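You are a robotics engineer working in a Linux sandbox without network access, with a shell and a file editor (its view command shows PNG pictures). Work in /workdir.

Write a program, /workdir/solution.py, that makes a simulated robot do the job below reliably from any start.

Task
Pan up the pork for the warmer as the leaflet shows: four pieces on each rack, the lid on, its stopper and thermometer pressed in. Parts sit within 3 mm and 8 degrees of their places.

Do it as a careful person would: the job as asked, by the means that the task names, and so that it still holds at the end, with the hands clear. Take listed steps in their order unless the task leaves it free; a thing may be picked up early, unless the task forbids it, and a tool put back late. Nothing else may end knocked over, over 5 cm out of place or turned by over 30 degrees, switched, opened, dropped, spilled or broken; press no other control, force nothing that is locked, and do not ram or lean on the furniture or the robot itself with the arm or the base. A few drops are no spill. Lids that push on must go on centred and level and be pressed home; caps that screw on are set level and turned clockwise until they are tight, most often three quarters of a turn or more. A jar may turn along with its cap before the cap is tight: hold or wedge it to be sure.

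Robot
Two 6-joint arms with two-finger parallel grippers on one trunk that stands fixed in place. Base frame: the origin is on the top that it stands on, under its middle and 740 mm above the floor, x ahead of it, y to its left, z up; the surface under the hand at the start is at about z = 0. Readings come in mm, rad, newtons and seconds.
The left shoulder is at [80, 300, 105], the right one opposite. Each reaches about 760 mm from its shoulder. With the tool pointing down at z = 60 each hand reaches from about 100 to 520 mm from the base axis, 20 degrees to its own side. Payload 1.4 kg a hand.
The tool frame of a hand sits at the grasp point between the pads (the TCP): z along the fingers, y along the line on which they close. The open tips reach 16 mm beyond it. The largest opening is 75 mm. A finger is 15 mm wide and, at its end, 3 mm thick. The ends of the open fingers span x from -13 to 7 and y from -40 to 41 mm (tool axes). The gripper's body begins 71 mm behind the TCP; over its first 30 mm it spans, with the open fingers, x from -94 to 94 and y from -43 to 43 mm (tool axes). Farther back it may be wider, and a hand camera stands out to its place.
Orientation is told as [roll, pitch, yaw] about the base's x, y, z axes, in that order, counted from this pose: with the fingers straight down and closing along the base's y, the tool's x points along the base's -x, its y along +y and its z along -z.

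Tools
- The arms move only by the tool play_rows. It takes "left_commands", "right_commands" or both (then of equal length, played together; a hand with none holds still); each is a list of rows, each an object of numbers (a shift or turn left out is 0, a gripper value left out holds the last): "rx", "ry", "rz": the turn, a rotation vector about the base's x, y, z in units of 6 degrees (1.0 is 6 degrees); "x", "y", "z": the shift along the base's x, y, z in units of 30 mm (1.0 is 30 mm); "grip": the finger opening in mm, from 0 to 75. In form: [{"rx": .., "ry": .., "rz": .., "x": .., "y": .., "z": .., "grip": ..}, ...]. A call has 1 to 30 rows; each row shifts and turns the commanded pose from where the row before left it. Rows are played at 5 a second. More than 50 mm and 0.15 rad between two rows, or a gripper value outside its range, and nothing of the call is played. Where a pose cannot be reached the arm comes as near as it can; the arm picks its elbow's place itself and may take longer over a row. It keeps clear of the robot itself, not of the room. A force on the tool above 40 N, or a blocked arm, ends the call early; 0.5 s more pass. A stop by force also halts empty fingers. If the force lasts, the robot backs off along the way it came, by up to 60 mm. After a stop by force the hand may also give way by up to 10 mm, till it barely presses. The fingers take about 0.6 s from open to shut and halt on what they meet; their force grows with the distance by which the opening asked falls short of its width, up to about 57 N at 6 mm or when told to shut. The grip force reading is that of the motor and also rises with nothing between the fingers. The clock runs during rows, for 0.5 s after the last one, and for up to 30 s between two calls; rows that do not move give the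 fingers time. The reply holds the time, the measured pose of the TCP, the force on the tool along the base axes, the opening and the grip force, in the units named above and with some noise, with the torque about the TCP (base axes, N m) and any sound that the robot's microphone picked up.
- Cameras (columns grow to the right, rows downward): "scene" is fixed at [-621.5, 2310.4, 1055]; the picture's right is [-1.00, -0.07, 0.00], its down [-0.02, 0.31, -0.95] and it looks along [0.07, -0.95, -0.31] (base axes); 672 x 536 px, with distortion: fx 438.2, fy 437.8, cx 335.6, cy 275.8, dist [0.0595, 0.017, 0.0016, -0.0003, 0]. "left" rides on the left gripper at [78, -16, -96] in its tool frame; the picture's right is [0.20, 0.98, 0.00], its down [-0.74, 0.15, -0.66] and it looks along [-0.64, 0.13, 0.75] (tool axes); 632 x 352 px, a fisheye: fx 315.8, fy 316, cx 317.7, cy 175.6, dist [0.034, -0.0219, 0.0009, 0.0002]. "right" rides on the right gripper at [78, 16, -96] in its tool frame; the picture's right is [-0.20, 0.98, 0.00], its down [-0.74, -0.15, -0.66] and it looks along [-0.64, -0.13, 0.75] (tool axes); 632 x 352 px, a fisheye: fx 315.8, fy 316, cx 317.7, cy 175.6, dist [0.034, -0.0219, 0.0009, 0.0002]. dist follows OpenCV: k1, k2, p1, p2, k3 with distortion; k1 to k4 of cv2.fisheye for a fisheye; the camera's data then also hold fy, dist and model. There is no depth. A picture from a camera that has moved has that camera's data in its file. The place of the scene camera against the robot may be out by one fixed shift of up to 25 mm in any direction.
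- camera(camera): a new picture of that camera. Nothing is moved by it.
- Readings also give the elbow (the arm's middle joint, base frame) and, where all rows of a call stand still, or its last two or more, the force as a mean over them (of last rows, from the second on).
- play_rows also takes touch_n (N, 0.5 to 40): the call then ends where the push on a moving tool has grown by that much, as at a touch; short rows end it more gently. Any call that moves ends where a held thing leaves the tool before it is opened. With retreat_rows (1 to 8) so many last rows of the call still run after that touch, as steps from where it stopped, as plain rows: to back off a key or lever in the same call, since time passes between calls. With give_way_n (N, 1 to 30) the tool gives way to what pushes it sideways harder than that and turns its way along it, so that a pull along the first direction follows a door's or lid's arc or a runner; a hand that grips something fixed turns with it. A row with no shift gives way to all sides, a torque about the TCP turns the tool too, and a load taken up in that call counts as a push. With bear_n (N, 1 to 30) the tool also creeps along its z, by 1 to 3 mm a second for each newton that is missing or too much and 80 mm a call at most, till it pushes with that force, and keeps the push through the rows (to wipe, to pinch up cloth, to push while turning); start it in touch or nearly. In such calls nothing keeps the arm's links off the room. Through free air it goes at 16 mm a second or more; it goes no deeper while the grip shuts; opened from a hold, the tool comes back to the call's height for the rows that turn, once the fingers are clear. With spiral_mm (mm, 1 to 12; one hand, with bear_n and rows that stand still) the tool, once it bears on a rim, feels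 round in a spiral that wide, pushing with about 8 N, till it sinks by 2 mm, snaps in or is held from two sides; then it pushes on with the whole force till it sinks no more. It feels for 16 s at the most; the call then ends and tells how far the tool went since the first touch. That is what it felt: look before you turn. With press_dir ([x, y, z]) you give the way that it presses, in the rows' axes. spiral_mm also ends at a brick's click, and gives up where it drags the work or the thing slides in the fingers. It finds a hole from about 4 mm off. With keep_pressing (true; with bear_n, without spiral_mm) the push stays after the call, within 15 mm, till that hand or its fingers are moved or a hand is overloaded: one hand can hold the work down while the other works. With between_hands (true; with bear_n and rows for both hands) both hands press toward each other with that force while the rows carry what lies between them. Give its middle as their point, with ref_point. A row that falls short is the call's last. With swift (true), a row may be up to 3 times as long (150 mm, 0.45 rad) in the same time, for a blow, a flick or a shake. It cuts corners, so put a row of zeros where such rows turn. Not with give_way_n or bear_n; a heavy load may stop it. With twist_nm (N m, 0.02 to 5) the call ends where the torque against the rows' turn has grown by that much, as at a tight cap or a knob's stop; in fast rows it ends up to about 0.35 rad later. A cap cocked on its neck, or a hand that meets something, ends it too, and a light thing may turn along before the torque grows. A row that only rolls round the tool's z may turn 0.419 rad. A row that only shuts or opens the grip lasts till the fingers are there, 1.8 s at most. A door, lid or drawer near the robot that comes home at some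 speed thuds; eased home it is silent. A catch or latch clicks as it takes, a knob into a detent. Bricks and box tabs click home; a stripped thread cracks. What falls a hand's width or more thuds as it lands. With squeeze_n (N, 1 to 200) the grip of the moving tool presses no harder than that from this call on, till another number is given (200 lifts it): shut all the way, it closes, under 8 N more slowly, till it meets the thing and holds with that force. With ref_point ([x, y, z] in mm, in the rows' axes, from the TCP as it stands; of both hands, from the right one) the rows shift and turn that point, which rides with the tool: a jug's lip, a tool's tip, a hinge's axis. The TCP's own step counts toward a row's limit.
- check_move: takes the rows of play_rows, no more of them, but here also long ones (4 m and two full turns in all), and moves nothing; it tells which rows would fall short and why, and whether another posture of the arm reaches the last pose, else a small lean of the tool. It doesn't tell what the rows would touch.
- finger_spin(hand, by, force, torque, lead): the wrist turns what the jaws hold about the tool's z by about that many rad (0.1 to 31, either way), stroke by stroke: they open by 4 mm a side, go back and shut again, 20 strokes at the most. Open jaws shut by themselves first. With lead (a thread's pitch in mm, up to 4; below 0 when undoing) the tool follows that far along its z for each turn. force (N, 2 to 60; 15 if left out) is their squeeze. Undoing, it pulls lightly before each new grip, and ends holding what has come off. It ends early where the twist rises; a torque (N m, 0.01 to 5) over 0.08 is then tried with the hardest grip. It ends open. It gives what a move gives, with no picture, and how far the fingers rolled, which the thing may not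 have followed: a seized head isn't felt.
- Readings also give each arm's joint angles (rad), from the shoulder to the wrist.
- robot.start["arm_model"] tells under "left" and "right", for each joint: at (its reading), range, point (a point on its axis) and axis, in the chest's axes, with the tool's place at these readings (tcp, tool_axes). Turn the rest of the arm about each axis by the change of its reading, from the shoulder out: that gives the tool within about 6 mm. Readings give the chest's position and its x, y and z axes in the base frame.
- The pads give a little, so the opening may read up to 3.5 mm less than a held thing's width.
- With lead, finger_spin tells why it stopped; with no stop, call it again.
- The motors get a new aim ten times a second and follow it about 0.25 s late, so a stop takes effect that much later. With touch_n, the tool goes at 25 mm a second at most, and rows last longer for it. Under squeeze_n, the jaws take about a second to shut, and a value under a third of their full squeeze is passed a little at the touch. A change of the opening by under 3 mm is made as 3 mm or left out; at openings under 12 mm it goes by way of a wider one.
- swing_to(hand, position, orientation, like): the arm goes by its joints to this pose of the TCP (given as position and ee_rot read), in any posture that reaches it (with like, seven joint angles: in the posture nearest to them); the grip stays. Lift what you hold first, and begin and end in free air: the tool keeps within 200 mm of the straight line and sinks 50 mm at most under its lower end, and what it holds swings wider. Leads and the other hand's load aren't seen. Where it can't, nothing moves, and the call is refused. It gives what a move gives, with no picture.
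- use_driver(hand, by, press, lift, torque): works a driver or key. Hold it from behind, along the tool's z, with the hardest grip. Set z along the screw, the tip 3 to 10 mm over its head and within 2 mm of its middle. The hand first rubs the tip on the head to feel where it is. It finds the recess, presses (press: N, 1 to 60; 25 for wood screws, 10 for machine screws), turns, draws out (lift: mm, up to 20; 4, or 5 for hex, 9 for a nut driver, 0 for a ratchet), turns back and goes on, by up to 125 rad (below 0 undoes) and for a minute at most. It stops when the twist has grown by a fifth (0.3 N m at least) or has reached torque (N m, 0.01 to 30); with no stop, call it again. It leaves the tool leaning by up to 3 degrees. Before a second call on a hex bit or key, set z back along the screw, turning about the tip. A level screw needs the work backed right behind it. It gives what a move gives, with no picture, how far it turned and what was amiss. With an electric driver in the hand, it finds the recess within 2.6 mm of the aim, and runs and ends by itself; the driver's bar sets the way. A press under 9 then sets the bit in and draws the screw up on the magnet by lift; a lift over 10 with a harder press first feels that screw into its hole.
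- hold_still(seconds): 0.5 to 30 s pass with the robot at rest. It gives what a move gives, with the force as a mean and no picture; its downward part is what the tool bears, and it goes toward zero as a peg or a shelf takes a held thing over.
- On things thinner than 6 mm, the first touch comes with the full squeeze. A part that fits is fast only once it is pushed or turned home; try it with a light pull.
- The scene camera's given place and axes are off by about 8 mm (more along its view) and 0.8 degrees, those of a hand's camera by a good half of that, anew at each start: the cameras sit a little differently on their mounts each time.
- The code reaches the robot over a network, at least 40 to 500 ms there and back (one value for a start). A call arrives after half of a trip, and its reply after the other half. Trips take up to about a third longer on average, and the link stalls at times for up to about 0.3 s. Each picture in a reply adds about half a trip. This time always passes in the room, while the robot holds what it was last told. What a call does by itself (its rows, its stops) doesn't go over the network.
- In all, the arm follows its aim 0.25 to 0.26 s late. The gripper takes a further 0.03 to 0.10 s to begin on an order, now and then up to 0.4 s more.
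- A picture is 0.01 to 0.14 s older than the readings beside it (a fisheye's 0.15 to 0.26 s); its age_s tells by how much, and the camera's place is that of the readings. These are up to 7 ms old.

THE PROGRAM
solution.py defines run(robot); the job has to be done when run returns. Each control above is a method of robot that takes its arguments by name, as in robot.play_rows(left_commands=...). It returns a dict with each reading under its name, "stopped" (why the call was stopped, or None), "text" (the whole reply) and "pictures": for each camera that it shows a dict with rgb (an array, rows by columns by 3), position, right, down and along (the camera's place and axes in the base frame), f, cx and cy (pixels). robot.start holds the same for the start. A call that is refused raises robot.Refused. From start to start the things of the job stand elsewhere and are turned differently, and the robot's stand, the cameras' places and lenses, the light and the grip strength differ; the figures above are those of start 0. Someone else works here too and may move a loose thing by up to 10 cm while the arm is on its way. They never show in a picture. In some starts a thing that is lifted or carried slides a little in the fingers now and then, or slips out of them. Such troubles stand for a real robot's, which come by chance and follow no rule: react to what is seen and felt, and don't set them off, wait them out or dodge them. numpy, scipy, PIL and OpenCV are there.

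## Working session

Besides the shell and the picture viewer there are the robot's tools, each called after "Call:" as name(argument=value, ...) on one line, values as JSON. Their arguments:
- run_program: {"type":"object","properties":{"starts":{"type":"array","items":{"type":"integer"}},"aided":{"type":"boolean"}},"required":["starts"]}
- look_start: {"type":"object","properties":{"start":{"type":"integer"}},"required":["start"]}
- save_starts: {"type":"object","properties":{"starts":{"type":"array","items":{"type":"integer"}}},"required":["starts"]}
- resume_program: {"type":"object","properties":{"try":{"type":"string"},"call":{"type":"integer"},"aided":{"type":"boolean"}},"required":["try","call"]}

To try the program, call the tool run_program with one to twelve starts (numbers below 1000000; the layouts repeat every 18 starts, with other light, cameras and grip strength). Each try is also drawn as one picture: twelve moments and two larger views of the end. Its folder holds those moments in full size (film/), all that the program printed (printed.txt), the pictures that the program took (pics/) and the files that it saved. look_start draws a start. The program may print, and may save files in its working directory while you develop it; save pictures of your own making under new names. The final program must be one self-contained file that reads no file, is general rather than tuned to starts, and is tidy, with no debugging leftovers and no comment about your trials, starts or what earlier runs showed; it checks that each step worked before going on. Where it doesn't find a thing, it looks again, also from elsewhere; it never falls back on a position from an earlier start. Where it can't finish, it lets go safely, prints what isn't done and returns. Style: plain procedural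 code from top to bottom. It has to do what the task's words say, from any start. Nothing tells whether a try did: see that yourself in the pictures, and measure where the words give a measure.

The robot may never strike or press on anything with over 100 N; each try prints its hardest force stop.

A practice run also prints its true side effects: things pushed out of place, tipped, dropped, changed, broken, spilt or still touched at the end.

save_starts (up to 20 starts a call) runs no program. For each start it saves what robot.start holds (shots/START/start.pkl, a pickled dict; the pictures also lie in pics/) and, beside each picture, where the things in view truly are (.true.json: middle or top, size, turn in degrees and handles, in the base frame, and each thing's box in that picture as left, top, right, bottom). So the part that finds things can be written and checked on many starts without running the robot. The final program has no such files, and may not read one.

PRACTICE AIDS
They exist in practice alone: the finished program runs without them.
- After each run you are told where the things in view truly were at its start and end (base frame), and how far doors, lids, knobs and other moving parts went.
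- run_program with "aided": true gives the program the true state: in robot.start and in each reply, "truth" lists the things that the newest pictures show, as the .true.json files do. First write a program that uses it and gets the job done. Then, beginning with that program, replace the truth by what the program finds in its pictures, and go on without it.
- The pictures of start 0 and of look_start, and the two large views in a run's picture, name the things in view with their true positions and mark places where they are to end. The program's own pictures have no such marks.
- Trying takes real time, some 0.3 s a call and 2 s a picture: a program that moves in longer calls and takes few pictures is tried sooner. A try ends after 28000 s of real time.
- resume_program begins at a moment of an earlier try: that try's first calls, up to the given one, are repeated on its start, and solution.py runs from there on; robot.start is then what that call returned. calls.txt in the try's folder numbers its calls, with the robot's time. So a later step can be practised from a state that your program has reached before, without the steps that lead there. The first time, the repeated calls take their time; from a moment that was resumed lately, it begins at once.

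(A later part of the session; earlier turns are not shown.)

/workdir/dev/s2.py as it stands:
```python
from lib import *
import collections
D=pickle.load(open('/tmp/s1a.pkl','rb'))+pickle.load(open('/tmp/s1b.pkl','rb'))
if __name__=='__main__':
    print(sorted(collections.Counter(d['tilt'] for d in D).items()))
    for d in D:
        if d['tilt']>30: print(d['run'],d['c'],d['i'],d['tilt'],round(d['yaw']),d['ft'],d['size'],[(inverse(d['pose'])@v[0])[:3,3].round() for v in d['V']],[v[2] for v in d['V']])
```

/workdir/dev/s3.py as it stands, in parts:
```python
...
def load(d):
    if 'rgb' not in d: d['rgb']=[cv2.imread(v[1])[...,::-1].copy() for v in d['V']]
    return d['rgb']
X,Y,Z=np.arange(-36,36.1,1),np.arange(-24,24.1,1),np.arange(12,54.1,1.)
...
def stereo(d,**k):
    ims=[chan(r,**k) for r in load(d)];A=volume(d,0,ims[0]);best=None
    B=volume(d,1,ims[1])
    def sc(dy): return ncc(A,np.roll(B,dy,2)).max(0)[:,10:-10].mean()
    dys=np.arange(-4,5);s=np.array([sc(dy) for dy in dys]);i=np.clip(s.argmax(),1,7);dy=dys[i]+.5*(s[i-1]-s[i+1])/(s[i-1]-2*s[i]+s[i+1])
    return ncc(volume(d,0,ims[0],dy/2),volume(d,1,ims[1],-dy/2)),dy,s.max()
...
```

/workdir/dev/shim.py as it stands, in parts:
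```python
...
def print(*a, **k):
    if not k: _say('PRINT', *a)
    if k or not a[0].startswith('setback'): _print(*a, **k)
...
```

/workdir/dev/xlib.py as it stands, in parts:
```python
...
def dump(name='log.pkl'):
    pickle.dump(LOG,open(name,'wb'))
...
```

```bash
cd /workdir/dev; export OMP_NUM_THREADS=1; python3 s2.py; python3 s3.py; cat lib.py | head -60; cat snap.py; cat shim.py
```

```text
[(0, 353), (11, 1), (12, 2), (14, 4), (15, 1), (16, 1), (18, 1), (19, 1), (23, 1), (41, 5), (88, 3), (124, 11), (180, 13)]
021_start55 [333, 335] 12 124 -180 [-8.0, 51.0] [101.0, 44.0, 40.0] [array([-39.,   6., 222.]), array([ 36.,  -6., 241.])] ['right', 'right']
021_start55 [398, 400] 12 124 181 [10.0, 69.0] [101.0, 44.0, 40.0] [array([ 46.,   4., 252.]), array([-41.,   2., 255.])] ['right', 'right']
021_start55 [414, 416] 12 124 180 [10.0, 69.0] [101.0, 44.0, 40.0] [array([-47.,   9., 246.]), array([ 50.,  -5., 242.])] ['left', 'left']
021_start55 [429, 431] 12 124 180 [10.0, 69.0] [101.0, 44.0, 40.0] [array([-40.,  -0., 214.]), array([ 45.,   3., 238.])] ['left', 'left']
021_start55 [457, 459] 12 180 182 [18.0, 58.0] [101.0, 44.0, 40.0] [array([-44.,   6., 234.]), array([ 40.,   4., 237.])] ['left', 'left']
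021_start55 [757, 759] 12 180 -180 [65.0, 105.0] [101.0, 44.0, 40.0] [array([ 43.,   9., 246.]), array([-43.,  -3., 242.])] ['left', 'left']
021_start60 [377, 379] 13 124 -180 [-8.0, 51.0] [101.0, 44.0, 40.0] [array([-48.,   0., 233.]), array([ 37.,  -5., 237.])] ['right', 'right']
021_start60 [498, 500] 13 124 180 [10.0, 69.0] [101.0, 44.0, 40.0] [array([-48.,   3., 253.]), array([ 32.,  -4., 211.])] ['right', 'right']
021_start60 [528, 530] 13 180 182 [18.0, 58.0] [101.0, 44.0, 40.0] [array([-41.,   8., 239.]), array([ 34.,  -5., 238.])] ['left', 'left']
021_start60 [543, 545] 13 180 181 [18.0, 58.0] [101.0, 44.0, 40.0] [array([-38.,   7., 245.]), array([ 38.,   2., 241.])] ['left', 'left']
021_start60 [556, 558] 13 180 181 [18.0, 58.0] [101.0, 44.0, 40.0] [array([-45.,   1., 234.]), array([ 54.,   2., 249.])] ['right', 'right']
021_start60 [777, 779] 13 180 -180 [65.0, 105.0] [101.0, 44.0, 40.0] [array([ 43.,   7., 229.]), array([-35.,   4., 238.])] ['left', 'left']
021_start60 [801, 803] 13 180 -181 [65.0, 105.0] [101.0, 44.0, 40.0] [array([-48.,  -5., 236.]), array([ 45.,   3., 243.])] ['left', 'left']
021_start61 [415, 418] 12 88 178 [-1.0, 45.0] [101.0, 44.0, 40.0] [array([ 41.,  -8., 254.]), array([-46.,  -0., 257.])] ['right', 'left']
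021_start61 [656, 658] 12 88 -181 [17.0, 62.0] [101.0, 44.0, 40.0] [array([ 38.,  -3., 240.]), array([-42.,   6., 248.])] ['left', 'left']
021_start61 [683, 685] 12 41 -181 [12.0, 71.0] [101.0, 44.0, 40.0] [array([ 48.,  -4., 254.]), array([-43., -10., 242.])] ['left', 'left']
021_start61 [697, 699] 12 41 -181 [12.0, 71.0] [101.0, 44.0, 40.0] [array([ 36.,  -4., 196.]), array([-35.,  -4., 237.])] ['left', 'left']
021_start63 [202, 204] 11 124 2 [-8.0, 51.0] [101.0, 44.0, 40.0] [array([-41.,   3., 211.]), array([ 35.,   3., 204.])] ['right', 'right']
021_start63 [507, 509] 11 124 0 [-8.0, 51.0] [101.0, 44.0, 40.0] [array([-47., -13., 243.]), array([ 45.,   1., 252.])] ['right', 'right']
021_start63 [536, 538] 11 180 3 [0.0, 40.0] [101.0, 44.0, 40.0] [array([ 49.,   1., 258.]), array([-33.,   5., 250.])] ['right', 'right']
021_start63 [550, 552] 11 180 3 [0.0, 40.0] [101.0, 44.0, 40.0] [array([ 49.,   1., 244.]), array([-40.,  -8., 231.])] ['left', 'left']
021_start63 [564, 566] 11 180 3 [0.0, 40.0] [101.0, 44.0, 40.0] [array([ 45.,  -2., 234.]), array([-41.,   5., 246.])] ['left', 'left']
021_start63 [681, 683] 11 180 -358 [65.0, 105.0] [101.0, 44.0, 40.0] [array([ 31.,  -1., 187.]), array([-31.,   8., 206.])] ['left', 'left']
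021_start63 [704, 706] 11 180 -359 [65.0, 105.0] [101.0, 44.0, 40.0] [array([-43.,   2., 226.]), array([ 36.,  -9., 243.])] ['left', 'left']
021_start63 [771, 773] 11 180 0 [65.0, 105.0] [101.0, 44.0, 40.0] [array([-52.,  -2., 245.]), array([ 43.,  11., 238.])] ['left', 'left']
021_start64 [210, 212] 14 124 1 [-8.0, 51.0] [101.0, 44.0, 40.0] [array([-46.,   6., 230.]), array([ 29.,  -5., 208.])] ['right', 'right']
021_start64 [542, 544] 10 88 1 [17.0, 62.0] [101.0, 44.0, 40.0] [array([-43., -15., 250.]), array([ 32.,   2., 205.])] ['right', 'right']
021_start64 [576, 578] 10 41 0 [12.0, 71.0] [101.0, 44.0, 40.0] [array([-37.,  -9., 238.]), array([ 37.,   4., 247.])] ['right', 'right']
021_start64 [725, 727] 14 124 2 [-8.0, 51.0] [101.0, 44.0, 40.0] [array([ 41.,   6., 244.]), array([-40.,   0., 230.])] ['right', 'right']
021_start64 [760, 762] 14 124 3 [-8.0, 51.0] [101.0, 44.0, 40.0] [array([ 44.,  -5., 242.]), array([-36.,  -0., 232.])] ['left', 'left']
021_start64 [791, 793] 14 41 2 [-6.0, 53.0] [101.0, 44.0, 40.0] [array([-52.,  -1., 260.]), array([ 31.,  -0., 201.])] ['left', 'left']
021_start64 [804, 806] 14 41 1 [-6.0, 53.0] [101.0, 44.0, 40.0] [array([ 36., -15., 228.]), array([-34.,   9., 207.])] ['left', 'left']
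import glob as _g
for _f in sorted(_g.glob('/workdir/src/[a-y]_*.py')): exec(compile(open(_f).read(),_f,'exec'))
from logs import *
def show(rgb,sets,camera,sc=2,gamma=.6):
    im=cv2.resize((255*(rgb[...,::-1]/255)**gamma).astype(np.uint8),None,fx=sc,fy=sc,interpolation=cv2.INTER_CUBIC)
    for P,good in sets:
        for u,g in zip(project(carry(inverse(camera),P[:,:3])),np.broadcast_to(good,len(P))):
            cv2.circle(im,tuple(np.round(((u+.5)*sc-.5)*8).astype(int).tolist()),8,(0,255,0) if g>.4 else (255,0,255),-1,cv2.LINE_AA,3)
    return im
def grey(rgb): return cv2.GaussianBlur(np.log(rgb.astype(np.float32).mean(2)+12),(0,0),.7)
def bundle(items,build,G,sig,iters=(2.,1.5,1.,.8,.7),prior=None,verbose=True):
    """items: records with view,pose,spread,key; refine shape parameters G with a free pose per item"""
    keys=[k for k in G if sig.get(k,sig.get('*'))];G=dict(G);G0=dict(G);S=np.array([sig.get(k,sig.get('*')) for k in keys])
    for it in items: it.pose0=it.pose.copy()
    for width in iters:
        H=np.diag(1/S**2.);g=-np.array([G[k]-G0[k] for k in keys])/S**2.;back=[];sc=[];cache={}
        for it in items:
            if it.key not in cache:
                E0=build(G,it.key);D=[]
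                for k in keys:
                    E=build({**G,k:G[k]+1e-3},it.key);D.append((E[:,:3]-E0[:,:3])/1e-3 if len(E)==len(E0) else E0[:,:3]*0)
                cache[it.key]=E0,np.array(D)
            E0,D=cache[it.key];E=edges_of(Record(edges=E0,bodies=[]),it.pose,it.view.camera);seen=in_sight(it.view,E,getattr(it,'screens',()))
            if seen.sum()<12: continue
            st,J=profiles(it.view,E[seen],it.pose[:3,3],np.ceil(3*width));off,wt=peaks(st)
            b=wt*np.exp(-.5*(off/width)**2);tot=b.sum(1);tr=tot/(tot+.15);y=(b*off).sum(1)/(tot+1e-9);it.edges=E[seen];it.found=b.max(1);it.seen=seen;sc.append(it.found.mean())
            K=np.einsum('kni,ni->nk',D[:,seen]@it.pose[:3,:3].T,J[:,:3]);F=np.linalg.inv(it.spread)
            A=np.linalg.inv(F+J.T@(J*tr[:,None]));B=J.T@(K*tr[:,None]);a=J.T@(tr*y)-F@difference(it.pose,it.pose0)
            H+=K.T@(K*tr[:,None])-B.T@A@B;g+=K.T@(tr*y)-B.T@A@a;back.append((it,A,B,a))
        d=np.linalg.solve(H,g)*1.3
        for k,v in zip(keys,d): G[k]+=v
        for it,A,B,a in back: it.pose=nudge(it.pose,A@(a*1.3-B@d))
        if verbose: print(width,np.mean(sc).round(3),end='; ')
    print({k:round(float(G[k]),2) for k in G});return G
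from lib import *
import io
_KINDS={k.name:k for k in WANTED}
NAME={'pan':'small roaster pan','low rack':'low pan rack','tall rack':'tall pan rack','lid':'domed pan lid','grate':'cooling grate','pork':'pork piece','stopper':'vent stopper','thermometer':'pan thermometer','leaflet':'leaflet'}
def loads(b,robot=None):
    u=pickle.Unpickler(io.BytesIO(b));u.persistent_load=lambda k:Record if k=='Record' else robot if k=='robot' else _KINDS[k];return u.load()
_R={}
def snaps(run):
    if run not in _R:
        L=[e for e in entries('/workdir/runs/'+run) if e[1]=='camera' and e[2]['camera']!='scene'];files=pics('/workdir/runs/'+run)
        files=files[len(files)-len(L):]
        _R[run]={n:(a['camera'],d,f) for (n,_,a,d),f in zip(L,files) if 'world' in d}
    return _R[run]
def snap(run,n):
    """world as it was before the picture of call n, its arm, the picture and the truth"""
    h,d,f=snaps(run)[n];rgb=cv2.imread(f)[...,::-1].copy()
    w=loads(d['world'],Record(camera=lambda camera:{'pictures':{camera:{'rgb':rgb}}}));return w,w.arms[h],rgb,d.get('truth',[])
def one(w,kind): return [t for t in w.things if t.kind is kind][0]
def true_of(w,t,T):
    us=[u for u in T if u['name']==NAME.get(t.kind.name)];c=middle(t.kind,w.gauge@t.pose)
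    return min(us,key=lambda u:length(c-u['centre'])) if us else None
def label(im,s): cv2.putText(im,str(s),(5,im.shape[0]-8),0,.7,(0,255,255),2);return im
if __name__=='__main__':
    import sys
    kinds=[_KINDS[k.replace('_',' ')] for k in sys.argv[1].split(',')];ims=[]
    for a in sys.argv[2:]:
        if 'start' in a: run=a;continue
        w,arm,rgb,T=snap(run,int(a));v=look(w,arm);aim(w,v);sets=[]
        for t in w.things:
            if t.kind in kinds and t.pose is not None:
                f=fit(v,t.kind,t.pose,np.diag([.3,.3,.3,.002,.002,.002])**2,blinds(w,t))
                if hasattr(f,'edges'): sets.append((f.edges,f.found))
        ims.append(label(show(rgb,sets,v.camera,1.5),a))
    grid(ims,2)


# ---- development shim
import pickle as _pk, time as _tm, io as _io, os as _os, traceback as _tb
_RESUME = None
_MODE = None
_CAP = 1500
_KINDS = {k.name: k for k in WANTED}
_NAME = {'pan': 'small roaster pan', 'low rack': 'low pan rack', 'tall rack': 'tall pan rack', 'lid': 'domed pan lid', 'grate': 'cooling grate', 'pork': 'pork piece', 'stopper': 'vent stopper', 'thermometer': 'pan thermometer', 'leaflet': 'leaflet'}
class _P(_pk.Pickler):
    def persistent_id(s, o):
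        if o is Record: return 'Record'
        if isinstance(o, _Proxy): return 'robot'
        if isinstance(o, Record) and hasattr(o, 'slabs'): return o.name
def _dumps(w):
    b = _io.BytesIO(); _P(b).dump(w); return b.getvalue()
def _loads(b, robot=None):
    u = _pk.Unpickler(_io.BytesIO(b)); u.persistent_load = lambda k: Record if k == 'Record' else robot if k == 'robot' else _KINDS[k]; return u.load()
_D = Record(world=None, robot=None, out=None, clock=0)
def _say(*a):
    if _D.out: print(f'[{_D.robot.n} {_D.clock:.0f}s]', *a, file=_D.out, flush=True)
class _Proxy:
    def __init__(s, robot):
        s._r = robot; s.start = robot.start; s.Refused = robot.Refused; s.n = 0; s.truth = []; s.all = []
        s.f = open('log.pkl', 'wb'); s._put('start', {}, robot.start)
    def _put(s, name, args, r):
        d = {k: v for k, v in r.items() if k != 'pictures'}
        d['pictures'] = {h: {k: v for k, v in p.items() if k != 'rgb'} for h, p in r.get('pictures', {}).items()}
        if name == 'camera' and _D.world is not None and hasattr(_D.world, 'table'): d['world'] = _dumps(_D.world)
        if name == 'camera': s.truth = r.get('truth', []); s.all = s.truth + s.all
        _D.clock = r.get('clock', _D.clock); s.last = d
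        _pk.dump((s.n, name, args, d), s.f); s.f.flush()
    def __getattr__(s, name):
        def call(**k):
            s.n += 1
            if _D.clock > _CAP: _say('CAP'); _print('dev cap'); raise SystemExit
            try: r = getattr(s._r, name)(**k)
            except s.Refused as e:
                _say('REFUSED', name, e); raise
            s._put(name, k, r)
            if r.get('stopped') or 'out of reach' in r.get('text', '') or 'heard' in r.get('text', ''): _say('  TEXT', r.get('stopped'), '|', [l for l in r['text'].split('\n') if not l.startswith(('left_', 'right_', 'chest', 'clock', 'left joints', 'right joints', 'stopped'))], [r[h + '_wrist_force'] for h in SIDE if h + '_commands' in k])
            return r
        return call
def _true(w, t, pool=None):
    c = middle(t.kind, w.gauge @ t.pose)
    us = [u for u in (pool or _D.robot.truth) if u['name'] == _NAME.get(t.kind.name)]
    return min(us, key=lambda u: length(c - u['centre'])) if us else None
def _err(w, t, pool=None):
    u = _true(w, t, pool)
    if u is None: return 'no truth'
    p = w.gauge @ t.pose; e = middle(t.kind, p) - u['centre']; dy = ((heading(p) / DEG - u['yaw'] + 90) % 180 - 90) * (t.kind.period > 0)
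    return f"err {(turn(2, -heading(p))[:3, :3] @ e).round(1)} yaw {dy:.1f} tilt {np.arccos(min(p[2, 2], 1)) / DEG:.0f}/{u['tilt']}"
def _true_misfit(w, t):
    u, v = _true(w, t), _true(w, t.place.parent, _D.robot.all)
    if u is None or v is None: return ''
    y = heading(w.gauge @ t.place.parent.pose); y += ((v['yaw'] * DEG - y + np.pi / 2) % np.pi - np.pi / 2) * (abs((v['yaw'] * DEG - y + np.pi / 2) % np.pi - np.pi / 2) > .7 * DEG)
    rel = turn(2, -y)[:3, :3] @ (np.array(u['centre']) - v['centre'])
    return f"TRUE off {(rel[:2] - t.place.offset[:2, 3]).round(1)} z {u['foot_top_z']} yaw {(u['yaw'] - (y + heading(t.place.offset)) / DEG + 90) % 180 - 90:.0f} tilt {u['tilt']}"
def _wrap(name):
    def deco(f):
        g = globals()[name]; globals()[name] = lambda *a, **k: f(g, *a, **k)
    return deco
@_wrap('new_world')
def _(g, robot):
    _D.world = g(robot); _D.world.gauge = np.eye(4)
    if _RESUME:
        f = open(_RESUME[0] + '/log.pkl', 'rb')
        while True:
            n, name, a, d = _pk.load(f)
            if n > _RESUME[1]: break
            if 'world' in d: b = d['world']
            if n == _RESUME[1]: break
        _D.world = _loads(b, robot)
        _D.world.clock = 0
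        for t in _D.world.things: vars(t).setdefault('handled', False)
        if 'left_position' in robot.start: note(_D.world, robot.start)
    return _D.world
@_wrap('steps_of_the_leaflet')
def _(g, w):
    if hasattr(w, 'steps'): return w.steps
    return g(w)[4:] if _MODE in ('lid', 'drop') else g(w)
@_wrap('survey')
def _(g, w):
    if _RESUME: return
    g(w); A, B = [], []
    for t in w.things:
        if t.pose is not None and t.kind in (PAN, GRATE, LOW_RACK, TALL_RACK, LID) and _true(w, t, _D.robot.all): A.append(t.pose[:2, 3]); B.append(_true(w, t, _D.robot.all)['centre'][:2])
    if len(A) > 2:
        A = np.array(A); B = np.array(B); a = A - A.mean(0); b = B - B.mean(0)
        w.gauge = shift(*B.mean(0)) @ turn(2, np.arctan2((a[:, 0] * b[:, 1] - a[:, 1] * b[:, 0]).sum(), (a * b).sum())) @ shift(*-A.mean(0))
    _say('SURVEY cpu %.0f' % _tm.process_time(), [t.kind.name for t in missing(w)])
    for t in w.things:
        if t.pose is not None: _say('   ', t.kind.name, t.pose[:3, 3].round(), round(heading(t.pose) / DEG), _err(w, t, _D.robot.all))
@_wrap('attempt')
def _(g, w, p):
    T = p.thing.pose @ p.grasp; u = _true(w, p.thing, _D.robot.all)
    _say('PLAN', p.arm.hand, p.thing.kind.name, w.things.index(p.thing), p.thing.pose[:3, 3].round(), '->', pose_of(p.place)[:3, 3].round(), ('TIP%+d' % (p.roll / DEG) if p.roll else '' if p.place.parent else 'RELAY'), 'cost %.1f lean %.0f tilt %.0f' % (p.cost, np.arccos(-T[2, 2]) / DEG, np.arcsin(T[2, 1]) / DEG), 'true', u and u['tilt'], 'cpu %.0f' % _tm.process_time())
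    return g(w, p)
@_wrap('clearing')
def _(g, w, t):
    r = g(w, t); _say('CLEARING', t.kind.name, len(r)); return r
@_wrap('note_pinch')
def _(g, arm, t):
    b = roll_odds(t); g(arm, t); _say('  PINCH', arm.opening, (100 * b).round().astype(int), (100 * roll_odds(t)).round().astype(int))
_fits = []
@_wrap('examine')
def _(g, w, v, t, *a):
    f = g(w, v, t, *a); _fits.append((t, f)); return f
@_wrap('refit_grip')
def _(g, w, v, t):
    before = t.grip; r = g(w, v, t); d = difference(t.grip, before); _say('  held', r, d[:3].round(1), (d[3:] / DEG).round(1), _err(w, t)); return r
@_wrap('track_grip')
def _(g, v, t):
    r = g(v, t); d = difference(t.grip @ inverse(t.first_grip), np.eye(4)); _say('  track', r, d[[0, 2]].round(1), round(d[4] / DEG), _err(_D.world, t)); return r
@_wrap('note_mottle')
def _(g, w, arm, t):
    r = g(w, arm, t); _say('  mottle', r, len(t.marks), _err(w, t)); return r
@_wrap('press')
def _(g, w, arm, *a):
    t = arm.held; p = t.pose; n = _D.robot.n; r = g(w, arm, *a); _say('PRESS', r, 'calls', _D.robot.n - n, 'from z %.1f' % p[2, 3], 'moved', (t.pose - p)[:3, 3].round(1)); return r
@_wrap('follow')
def _(g, w, v, t):
    b = t.pose; r = g(w, v, t); _say('  FOLLOW', t.kind.name, w.things.index(t), r, (t.pose - b)[:3, 3].round(1), _err(w, t)); return r
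@_wrap('look')
def _(g, w, arm, wanted=None):
    _fits.clear(); v = g(w, arm, wanted)
    _say('  look', ' '.join(f"{t.kind.name[:3]}{'' if f.good else '!'}:{f.share:.1f}/{f.score:.2f}/{f.surprise:.0f}" for t, f in _fits if f.share > .15), '|', wanted and f'{wanted.kind.name} {wanted.seen} {_err(w, wanted)}')
    return v
@_wrap('settle')
def _(g, w, arm, tool, *a):
    e0 = difference(tool_pose(arm), tool); n = _D.robot.n; r = g(w, arm, tool, *a); e = difference(tool_pose(arm), tool)
    _say('  settle', _D.robot.n - n, '' if r else 'BLOCKED', e0[:3].round(1), e[:3].round(1), '%.1f deg' % (length(e[3:]) / DEG), _D.robot.last.get(arm.hand + '_wrist_force')); return r
@_wrap('grip')
def _(g, w, arm, *a):
    g(w, arm, *a); _say('  grip', a, arm.opening, _D.robot.last[arm.hand + '_grip_force'])
@_wrap('release')
def _(g, w, arm, *a):
    t = arm.held; g(w, arm, *a)
    if t.place: _say('PLACED', t.kind.name, (misfit(t) / [1, 1, DEG]).round(1), _true_misfit(w, t))
@_wrap('inspect')
def _(g, w, t):
    b = _err(w, t, _D.robot.all[:0]); g(w, t)
    if t.pose is not None: _say('INSPECT', t.kind.name, w.things.index(t), b, '=>', _err(w, t), *(((misfit(t) / [1, 1, DEG]).round(1), _true_misfit(w, t)) if t.place else ()))
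@_wrap('measure_pork')
def _(g, w, v, t):
    r = g(w, v, t); _say('  MEASURE', (inverse(t.pose) @ v.camera)[:3, 3].round(), (100 * roll_odds(t)).round().astype(int)); return r
@_wrap('find_hole')
def _(g, w, arm, place):
    t = arm.held; n = _D.robot.n; g(w, arm, place); _say('HOLE', t.kind.name, 'calls', _D.robot.n - n, 'h %.1f' % (t.pose[2, 3] - pose_of(place)[2, 3]))
@_wrap('choose_rest')
def _(g, w, views, t):
    r = g(w, views, t); _say('  REST', t.kind.name, _err(w, t)); return r
@_wrap('choose_lid_heading')
def _(g, w, seat):
    g(w, seat); _say('HEADING', round(heading(seat.offset) / DEG), 'cpu %.0f' % _tm.process_time())
@_wrap('set_down')
def _(g, w, plan, close_by):
    t = plan.thing
    if _MODE == 'drop' and t.kind.press and not hasattr(t, '_dropped'):
        t._dropped = True; arm = plan.arm
        travel(w, arm, joints_for(arm, shift(*w.random.uniform(-50, 50, 2), 20) @ tool_pose(arm)))
        _say('DROP', t.kind.name); grip(w, arm, plan.family.width + 10); grip(w, arm, 0)
    return g(w, plan, close_by)
@_wrap('recover')
def _(g, *a):
    _say('RECOVER', _tb.format_exc().strip().split('\n')[-1]); return g(*a)
@_wrap('best_twin')
def _(g, v, k, p, h):
    r = g(v, k, p, h)
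    if _D.world and hasattr(_D.world, 'table') and not np.allclose(r[0], np.eye(4)): _say('  TWIN', k.name, r[0][:2, 3], round(r[1].score, 2))
    return r
_print = print
def print(*a, **k):
    if not k: _say('PRINT', *a)
    if k or not a[0].startswith('setback'): _print(*a, **k)
_run = run
def run(robot):
    np.set_printoptions(precision=2, suppress=True, linewidth=200)
    t = _tm.time(); _D.robot = _Proxy(robot); _D.out = open('dev.txt', 'w')
    try: _run(_D.robot)
    except SystemExit: pass
    except BaseException: _say(_tb.format_exc()); raise
    _say('END real %.0f s, cpu %.0f s' % (_tm.time() - t, _tm.process_time()))
```

View /workdir/v/a.jpg

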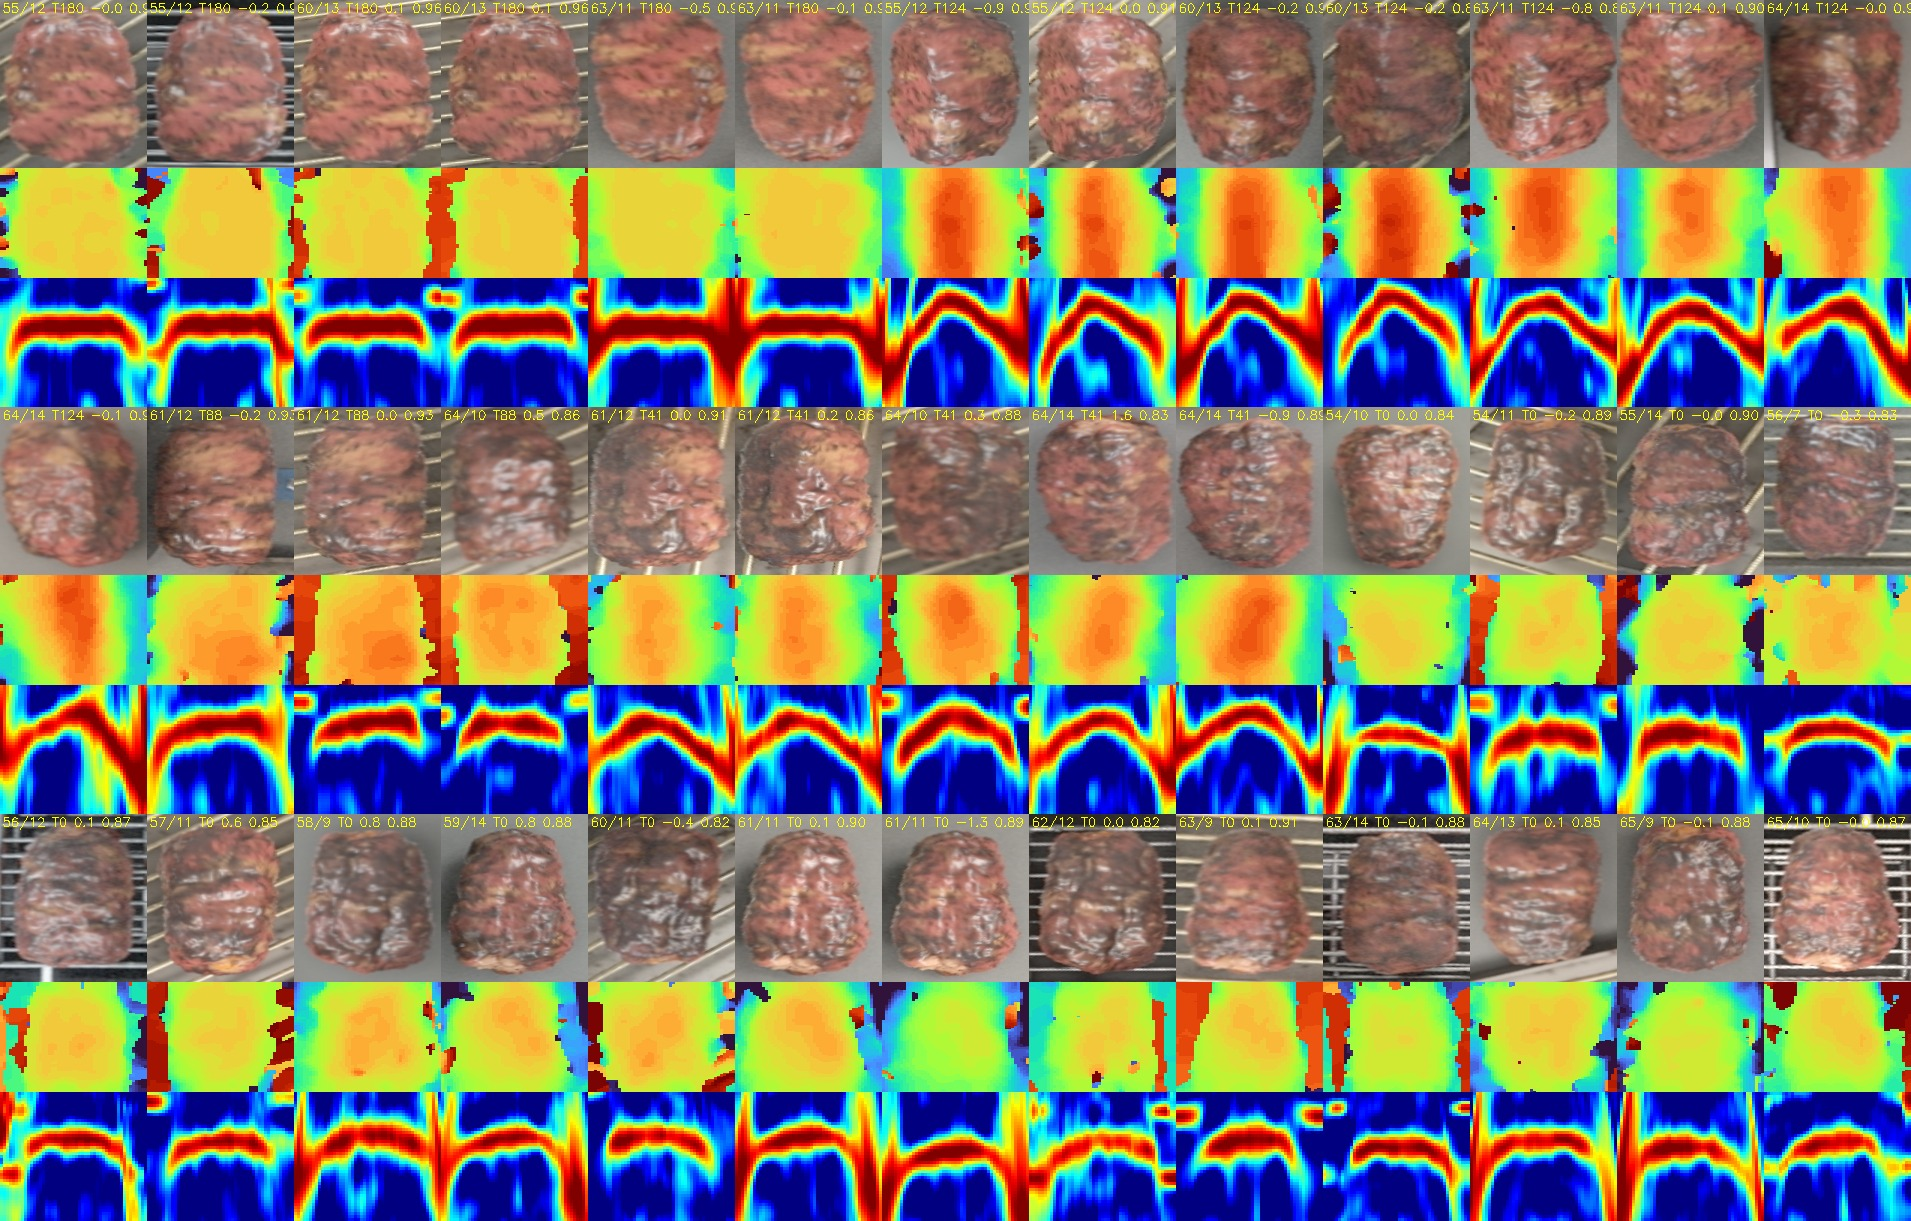

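```bash
cd /workdir/dev; export OMP_NUM_THREADS=1; cat > s4.py <<'E'
from s3 import *
out=[]
for d in D:
    C,dy,s=stereo(d);d.pop('rgb')
    S=uniform_filter(C,(1,5,3));k=np.clip(S.argmax(0),1,len(Z)-2);g=lambda j:np.take_along_axis(S,(k+j)[None],0)[0]
    H=Z[k]+.5*(g(-1)-g(1))/np.minimum(g(-1)-2*g(0)+g(1),-1e-3)
    out.append((H,g(0),dy,C[:,8:-8].mean(1)))
pickle.dump(out,open('/tmp/s4.pkl','wb'))
E
time python3 s4.py
cat > s5.py <<'E'
from s3 import *
O=pickle.load(open('/tmp/s4.pkl','rb'))
x,y=np.meshgrid(X,Y,indexing='ij')
def feats(H,Q,hx=30,hy=15):
    m=(np.abs(x)<=hx)&(np.abs(y)<=hy);u,v=x[m]/hx,y[m]/hy
    A=np.c_[u*0+1,v,v*v,v**3,u,u*u,u*v];z=H[m];w=np.clip(Q[m],0,1)**2;ww=w*(np.abs(z-np.median(z))<12)
    for _ in range(6):
        c=np.linalg.lstsq(A*ww[:,None],z*ww,rcond=None)[0];r=z-A@c;ww=w/np.sqrt(1+(r/1.5)**2)
    return np.r_[c,np.median(np.abs(r)),Q[m].mean()]
if __name__=='__main__':
    np.set_printoptions(precision=2,suppress=True,linewidth=200)
    F=np.array([feats(*o[:2]) for o in O]);T=np.array([d['tilt'] for d in D])
    print('      h   y   y2  y3  x  x2  xy  res Q')
    for p in (0,1,5,50,95,99,100): print(p,np.percentile(F[T==0],p,axis=0))
    for i in np.argsort(T,kind='stable'):
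        if T[i]>0: print(T[i],D[i]['run'][-2:],D[i]['i'],F[i])
E
python3 s5.py
```

```text
      h   y   y2  y3  x  x2  xy  res Q
0 [ 25.83 -13.36  -7.47  -4.29  -8.06  -5.47  -4.7    0.25   0.37]
1 [32.51 -2.83 -5.7  -2.92 -4.11 -3.53 -1.75  0.27  0.76]
5 [37.17 -2.07 -5.25 -2.22 -1.39 -3.06 -1.34  0.32  0.81]
50 [39.02  0.03 -3.76 -0.   -0.02 -2.19  0.19  0.47  0.87]
95 [40.9   1.61 -2.61  1.86  1.31 -0.75  1.48  0.74  0.91]
99 [41.4   3.18 -2.19  2.89  1.58 -0.58  2.05  0.89  0.93]
100 [42.5   4.11 -1.99  9.37  1.77 12.49  2.37  8.71  0.94]
11 60 8 [37.46 -2.36 -4.05  2.71  2.6  -2.86  1.27  0.68  0.9 ]
12 60 8 [36.81 -1.91 -5.08  3.03  0.3  -3.06  2.24  0.58  0.89]
12 60 8 [39.42 -2.63 -4.96  3.25  0.67 -3.01  2.34  0.65  0.88]
14 54 12 [41.23  1.84 -4.54 -1.74  0.22 -1.17 -0.08  0.58  0.89]
14 59 10 [41.43  0.58 -3.64  0.54  0.43 -3.03  0.99  0.43  0.85]
14 65 8 [37.58  0.03 -4.23  0.51 -0.27 -3.06 -1.24  0.55  0.89]
14 65 8 [37.36  0.76 -4.59  0.23  1.02 -3.19 -1.34  0.54  0.91]
15 64 8 [43.59 -4.36 -5.82  6.33 -0.13 -0.6   4.1   0.78  0.76]
16 64 8 [36.06 -3.23 -3.27  3.12 -3.65 -2.76  3.96  0.84  0.78]
18 59 11 [37.96 -1.87 -3.16  1.11  0.71 -2.59  0.26  0.4   0.88]
19 65 12 [39.54  0.7  -3.62 -0.24  0.42 -2.88  0.35  0.38  0.89]
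23 64 8 [38.45 -3.86 -5.37  4.39 -2.72 -2.01  3.45  0.79  0.75]
41 61 12 [41.34 -4.53 -7.84  2.14  0.41 -0.81  0.71  0.39  0.9 ]
41 61 12 [42.45 -4.46 -8.07  2.11  0.65 -0.78  0.84  0.41  0.86]
41 64 10 [43.66  0.13 -7.69  1.36 -0.34 -1.9   1.64  0.57  0.89]
41 64 14 [43.59  1.45 -9.23 -3.59 -0.16 -2.54 -3.51  0.42  0.86]
41 64 14 [45.64  1.39 -9.22 -3.75 -0.2  -2.61 -3.78  0.43  0.89]
88 61 12 [41.7   1.49 -2.32 -0.58  2.08 -0.54  0.01  0.4   0.93]
88 61 12 [42.47  2.42 -2.17 -0.83  1.71 -1.1   0.1   0.38  0.93]
88 64 10 [41.98 -1.23 -2.94  0.69 -1.37 -1.05  0.48  0.44  0.88]
124 55 12 [ 46.79  -2.59 -12.32   4.18   0.48  -1.59   0.48   0.45   0.9 ]
124 55 12 [ 45.28  -4.31 -11.76   5.65   0.98  -1.22   0.95   0.5    0.9 ]
124 55 12 [ 46.15  -2.31 -12.54   4.85   0.46  -1.12   0.57   0.48   0.86]
124 55 12 [ 46.07  -3.39 -12.27   5.59   0.83  -1.16   0.43   0.5    0.87]
124 60 13 [ 46.74  -2.51 -12.15   4.12   0.95  -1.36  -0.21   0.41   0.91]
124 60 13 [ 48.21  -2.17 -13.24   4.79   1.16  -1.37   0.14   0.41   0.86]
124 63 11 [ 46.45  -1.47 -11.36   2.24  -1.27  -1.77  -0.79   0.48   0.88]
124 63 11 [ 44.19  -0.7  -10.77   2.43  -0.86  -1.52  -0.91   0.55   0.89]
124 64 14 [ 44.34   3.24 -10.66  -4.81  -1.54  -0.63   2.01   0.4    0.9 ]
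124 64 14 [ 45.25   2.85 -11.64  -5.26  -1.85  -1.24   2.97   0.44   0.9 ]
124 64 14 [ 43.24   4.93 -10.03  -6.21  -1.78  -1.1    3.35   0.41   0.92]
180 55 12 [38.51  0.21 -0.5   0.05  0.11 -0.15  0.18  0.17  0.96]
180 55 12 [39.09 -0.07 -0.66  0.83 -0.06  0.05 -0.11  0.15  0.96]
180 60 13 [38.6   0.18 -0.56  0.14  0.18 -0.03  0.06  0.15  0.96]
180 60 13 [39.03  0.25 -0.5   0.46 -0.19  0.08 -0.08  0.17  0.96]
180 60 13 [38.71  0.15 -0.47  0.5   0.03  0.07 -0.06  0.2   0.94]
180 60 13 [39.49 -0.21 -1.04  1.18 -0.16 -0.19 -0.13  0.19  0.96]
180 60 13 [38.46 -0.19 -0.71  0.6  -0.15 -0.01 -0.12  0.17  0.96]
180 63 11 [38.18 -0.11 -0.71 -0.35  0.05 -0.29  0.47  0.2   0.97]
180 63 11 [38.99 -0.02 -0.73 -0.47  0.15 -0.25  0.06  0.21  0.96]
180 63 11 [37.75  0.12 -0.74 -0.43  0.12 -0.16  0.48  0.19  0.97]
180 63 11 [39.42  0.04 -0.92 -0.84 -0.01 -0.24  0.07  0.16  0.95]
180 63 11 [39.12 -0.13 -0.69 -0.31 -0.08  0.03  0.14  0.19  0.96]
180 63 11 [38.94 -0.15 -0.77 -0.61  0.17  0.11 -0.15  0.18  0.94]
real	0m38.743s
user	0m32.349s
sys	0m6.209s
```

```bash
cd /workdir/dev; cat m6.py m7.py; sed -n 1,40p m2.py; cat ed.py; cat tips.py; cat ../src/d_search.py | head -30
```

```text
from m3 import *
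for d in D:
    rgb=np.float32(d['rgb']);d['red']=np.log(rgb+12)@np.float32([1,-1.6,.6])-d['cast'];d['R']=rgb[...,0];d['grey']=rgb.mean(2);d['lin']=rgb@np.float32([np.exp(-d['cast']),-1.6,.6])
PAIRS=[]
for k,v in P.items():
    for last,ds in v.items():
        a=[d for d in ds if d['eye'][0]<0];b=[d for d in ds if d['eye'][0]>0]
        if a and b: PAIRS.append((a[0],b[0]))
def biggest(mask,n=5):
    labels=cv2.connectedComponents(cv2.morphologyEx(np.uint8(mask),cv2.MORPH_OPEN,np.ones((n,n))))[1]
    return labels==np.bincount(labels[labels>0],minlength=2).argmax()
def evaluate(f,name=''):
    for d in D:
        d['m2']=f(d);s=G[d['m2']][:,:2];d['lo2'],d['hi2']=s.min(0),s.max(0)
    out=name
    for r in ('low rack','tall rack'):
        X=np.array([(a['lo2'][0],b['hi2'][0]) for a,b in PAIRS if a['rack']==r]);L=X[:,1]-X[:,0];M=X.mean(1)
        Y=np.array([(d['lo2'][1],d['hi2'][1]) for d in D if d['rack']==r])
        out+=f" | {r[0]} len {L.mean():.1f}±{L.std():.2f} mid {M.std():.2f} max {np.abs(M).max():.1f} n>1.5 {(np.abs(M)>1.5).sum()} w {np.diff(Y).mean():.1f}±{np.diff(Y).std():.2f} my {Y.mean(1).std():.2f}"
    print(out,flush=True)
if __name__=='__main__':
    evaluate(lambda d:d['m'],'old')
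    for fr in (.35,.45,.55,.65):
        evaluate(lambda d:biggest((d['meat']>.5)&(d['R']>fr*np.median(d['R'][d['m']]))),f'R{fr}')
    for fr in (.2,.3,.4,.5):
        evaluate(lambda d:biggest((d['meat']>.5)&(d['lin']>fr*np.median(d['lin'][d['m']]))),f'lin{fr}')
    for th in (.08,.1):
      for fr in (.45,.55,.65):
        evaluate(lambda d:biggest((blur(d['red'],1.5)>th)&(d['R']>fr*np.median(d['R'][d['m']]))),f'th{th} R{fr}')
from m6 import *
for th in (.05,.065,.08,.1):
  for fr in (.3,.35,.4):
    evaluate(lambda d:biggest((blur(d['red'],1.5)>th)&(d['R']>fr*np.median(d['R'][d['m']]))),f'th{th} R{fr}')
for th in (.06,.08):
  for fl in (.2,.25,.3):
    evaluate(lambda d:biggest((blur(d['red'],1.5)>th)&(blur(d['lin'],1)>fl*np.median(d['lin'][d['m']]))),f'th{th} lin{fl}')
for th in (.06,.08):
  for k in (.3,.6):
   for fl in (.25,.3,.35):
    def f(d):
        s=blur(d['lin']/np.median(d['lin'][d['m']])*(1-k)+k*d['R']/np.median(d['R'][d['m']]),1)
        return biggest((blur(d['red'],1.5)>th)&(s>fl))
    evaluate(f,f'th{th} mix{k} {fl}')
# dataset of measuring views of placed pieces in the true frame of the piece
from snap import *
import snap as S,sys,re,glob
out=[]
def cast_of(rgb):
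    redness=np.log(blur(rgb,.7)+12)@np.float32([1,-1.6,.6]);return np.median(redness[np.abs(redness-np.percentile(redness[::5],30))<.1])
for p in sorted(glob.glob('/workdir/runs/'+sys.argv[1]+'*')):
    run=os.path.basename(p);L=open(p+'/dev.txt').read().split('\n');pend=[];jobs=[]
    for l in L:
        if 'MEASURE' in l: pend.append(int(l.split()[0][1:]))
        m=re.search(r'INSPECT pork (\d+)',l)
        if m:
            if 'TRUE' in l: jobs+=[(c,int(m[1]),pend[-1]) for c in pend]
            pend=[]
    pool={}
    for c,i,last in jobs:
        w,arm,rgb,T=snap(run,c);t=w.things[i]
        if not t.place: continue
        v=look(w,arm);aim(w,v);r=t.place.parent;u=true_of(w,t,T);q=true_of(w,r,T)
        if u is None or q is None: continue
        y=heading(w.gauge@r.pose);d=(q['yaw']*DEG-y+np.pi/2)%np.pi-np.pi/2;y+=d*(abs(d)>.7*DEG)
        rel=turn(2,-y)[:3,:3]@(np.array(u['centre'])-q['centre'])
        P=r.pose@shift(rel[0],rel[1],t.place.offset[2,3])@turn(2,u['yaw']*DEG-y)
        g=ground((0,0),64,18,.5)[:,68:-68];px=project(carry(inverse(v.camera)@P,g))
        im=np.dstack([sample(np.float32(rgb[...,k]),px) for k in (2,1,0)]).astype(np.uint8)
        out.append(dict(run=run,c=c,i=i,last=last,im=im,cast=cast_of(rgb),rgb=np.float16(np.dstack([sample(blur(rgb,.7)[...,k],px) for k in range(3)])),rel=inverse(v.camera)@P,file=snaps(run)[c][2],meat=np.float16(sample(v.images[MEAT],px)),eye=(inverse(P)@v.camera)[:3,3],tilt=u['tilt'],rack=r.kind.name,est=(inverse(P)@t.pose)[:3,3],dyaw=d/DEG,hand=arm.hand,slot=t.place.offset[0,3],sgn=np.sign(P[:3,0]@r.pose[:3,1])))
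    S._R.clear();print(run,len(out),flush=True)
pickle.dump(out,open(sys.argv[2],'wb'))
def sub(f,*pairs):
    f=f if '/' in f else '/workdir/src/'+f
    s=open(f).read()
    for a,b in pairs:
        assert s.count(a)==1,(f,a,s.count(a))
        s=s.replace(a,b)
    open(f,'w').write(s)
def between(f,a,b,new):
    f=f if '/' in f else '/workdir/src/'+f
    s=open(f).read();i=s.index(a);j=s.index(b,i) if b else len(s)
    open(f,'w').write(s[:i]+new+s[j:])
import sys,glob,re
for p in sorted(sum([glob.glob(f'/workdir/runs/{a}_*') for a in sys.argv[1:]],[])):
    L=open(p+'/dev.txt').read().split('\n')
    for k,l in enumerate(L):
        if '] PLAN' in l and 'TIP' in l:
            blk=[]
            for m in L[k+1:]:
                if '] PLAN' in m: break
                blk.append(m)
            if any('mottle' in m for m in blk):
                pin=[m for m in blk if 'PINCH' in m];ins=[m for m in blk if 'INSPECT' in m];tr=[re.search(r'tilt \d+/(\d+)',m) for m in blk if 'mottle' in m or 'track' in m]
                print(p[-11:],l.split()[0],re.search(r'TIP\S+',l)[0],re.search(r'lean.*true \S+',l)[0],'pinch',pin[0].split()[3],'held',[t and int(t[1]) for t in tr],'->',ins and (re.findall(r'tilt \d+/(\d+)',ins[0]) or ['?'])[-1])
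# ------------------------------------------------------------------ searching a picture

CELL, MARGIN = 6.0, 40
DIRECTIONS = np.arange(12) * np.pi / 12


def ground(centre, radius, z, cell):
    """A level square grid of points, indexed by x and then by y."""
    steps = np.arange(-radius, radius, cell) + cell / 2
    x, y = np.meshgrid(centre[0] + steps, centre[1] + steps, indexing="ij")
    return np.stack([x, y, np.full_like(x, z)], -1)


def edge_maps(view, channel, centre, radius, z):
    """Per direction and per cell of a level plane: how clearly a step up, a step down, a bar or any step shows."""
    points = ground(centre, radius, z, CELL / 2)
    seen = in_picture(view, points) & (length(points - view.camera[:3, 3]) < 750)
    flat = sample(view.images[channel], project(carry(inverse(view.camera), points)))
    dx, dy, dxx, dyy, dxy = (cv2.Sobel(flat, -1, in_y, in_x, scale=0.25)
                             for in_x, in_y in ((1, 0), (0, 1), (2, 0), (0, 2), (1, 1)))
    slope, twist = np.hypot(dx, dy) + 1e-6, np.hypot(dxx - dyy, 2 * dxy) + 1e-6
    step_size = np.tanh(slope / 0.15) * seen
    bar_size = np.tanh(np.maximum(twist - dxx - dyy, 0) / 0.4) * seen
    maps = []
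    for angle in np.float32(DIRECTIONS):
        cosine = (dx * np.cos(angle) + dy * np.sin(angle)) / slope
        double = ((dyy - dxx) * np.cos(2 * angle) - 2 * dxy * np.sin(2 * angle)) / twist
        layers = [size * np.maximum(1 - (1 - agreement) / fade, 0) for size, agreement, fade in
                  ((step_size, cosine, 0.1), (step_size, -cosine, 0.1), (bar_size, double, 0.4))]
        maps.append([cv2.dilate(layer, np.ones((4, 4)))[1::2, 1::2] for layer in layers])
```

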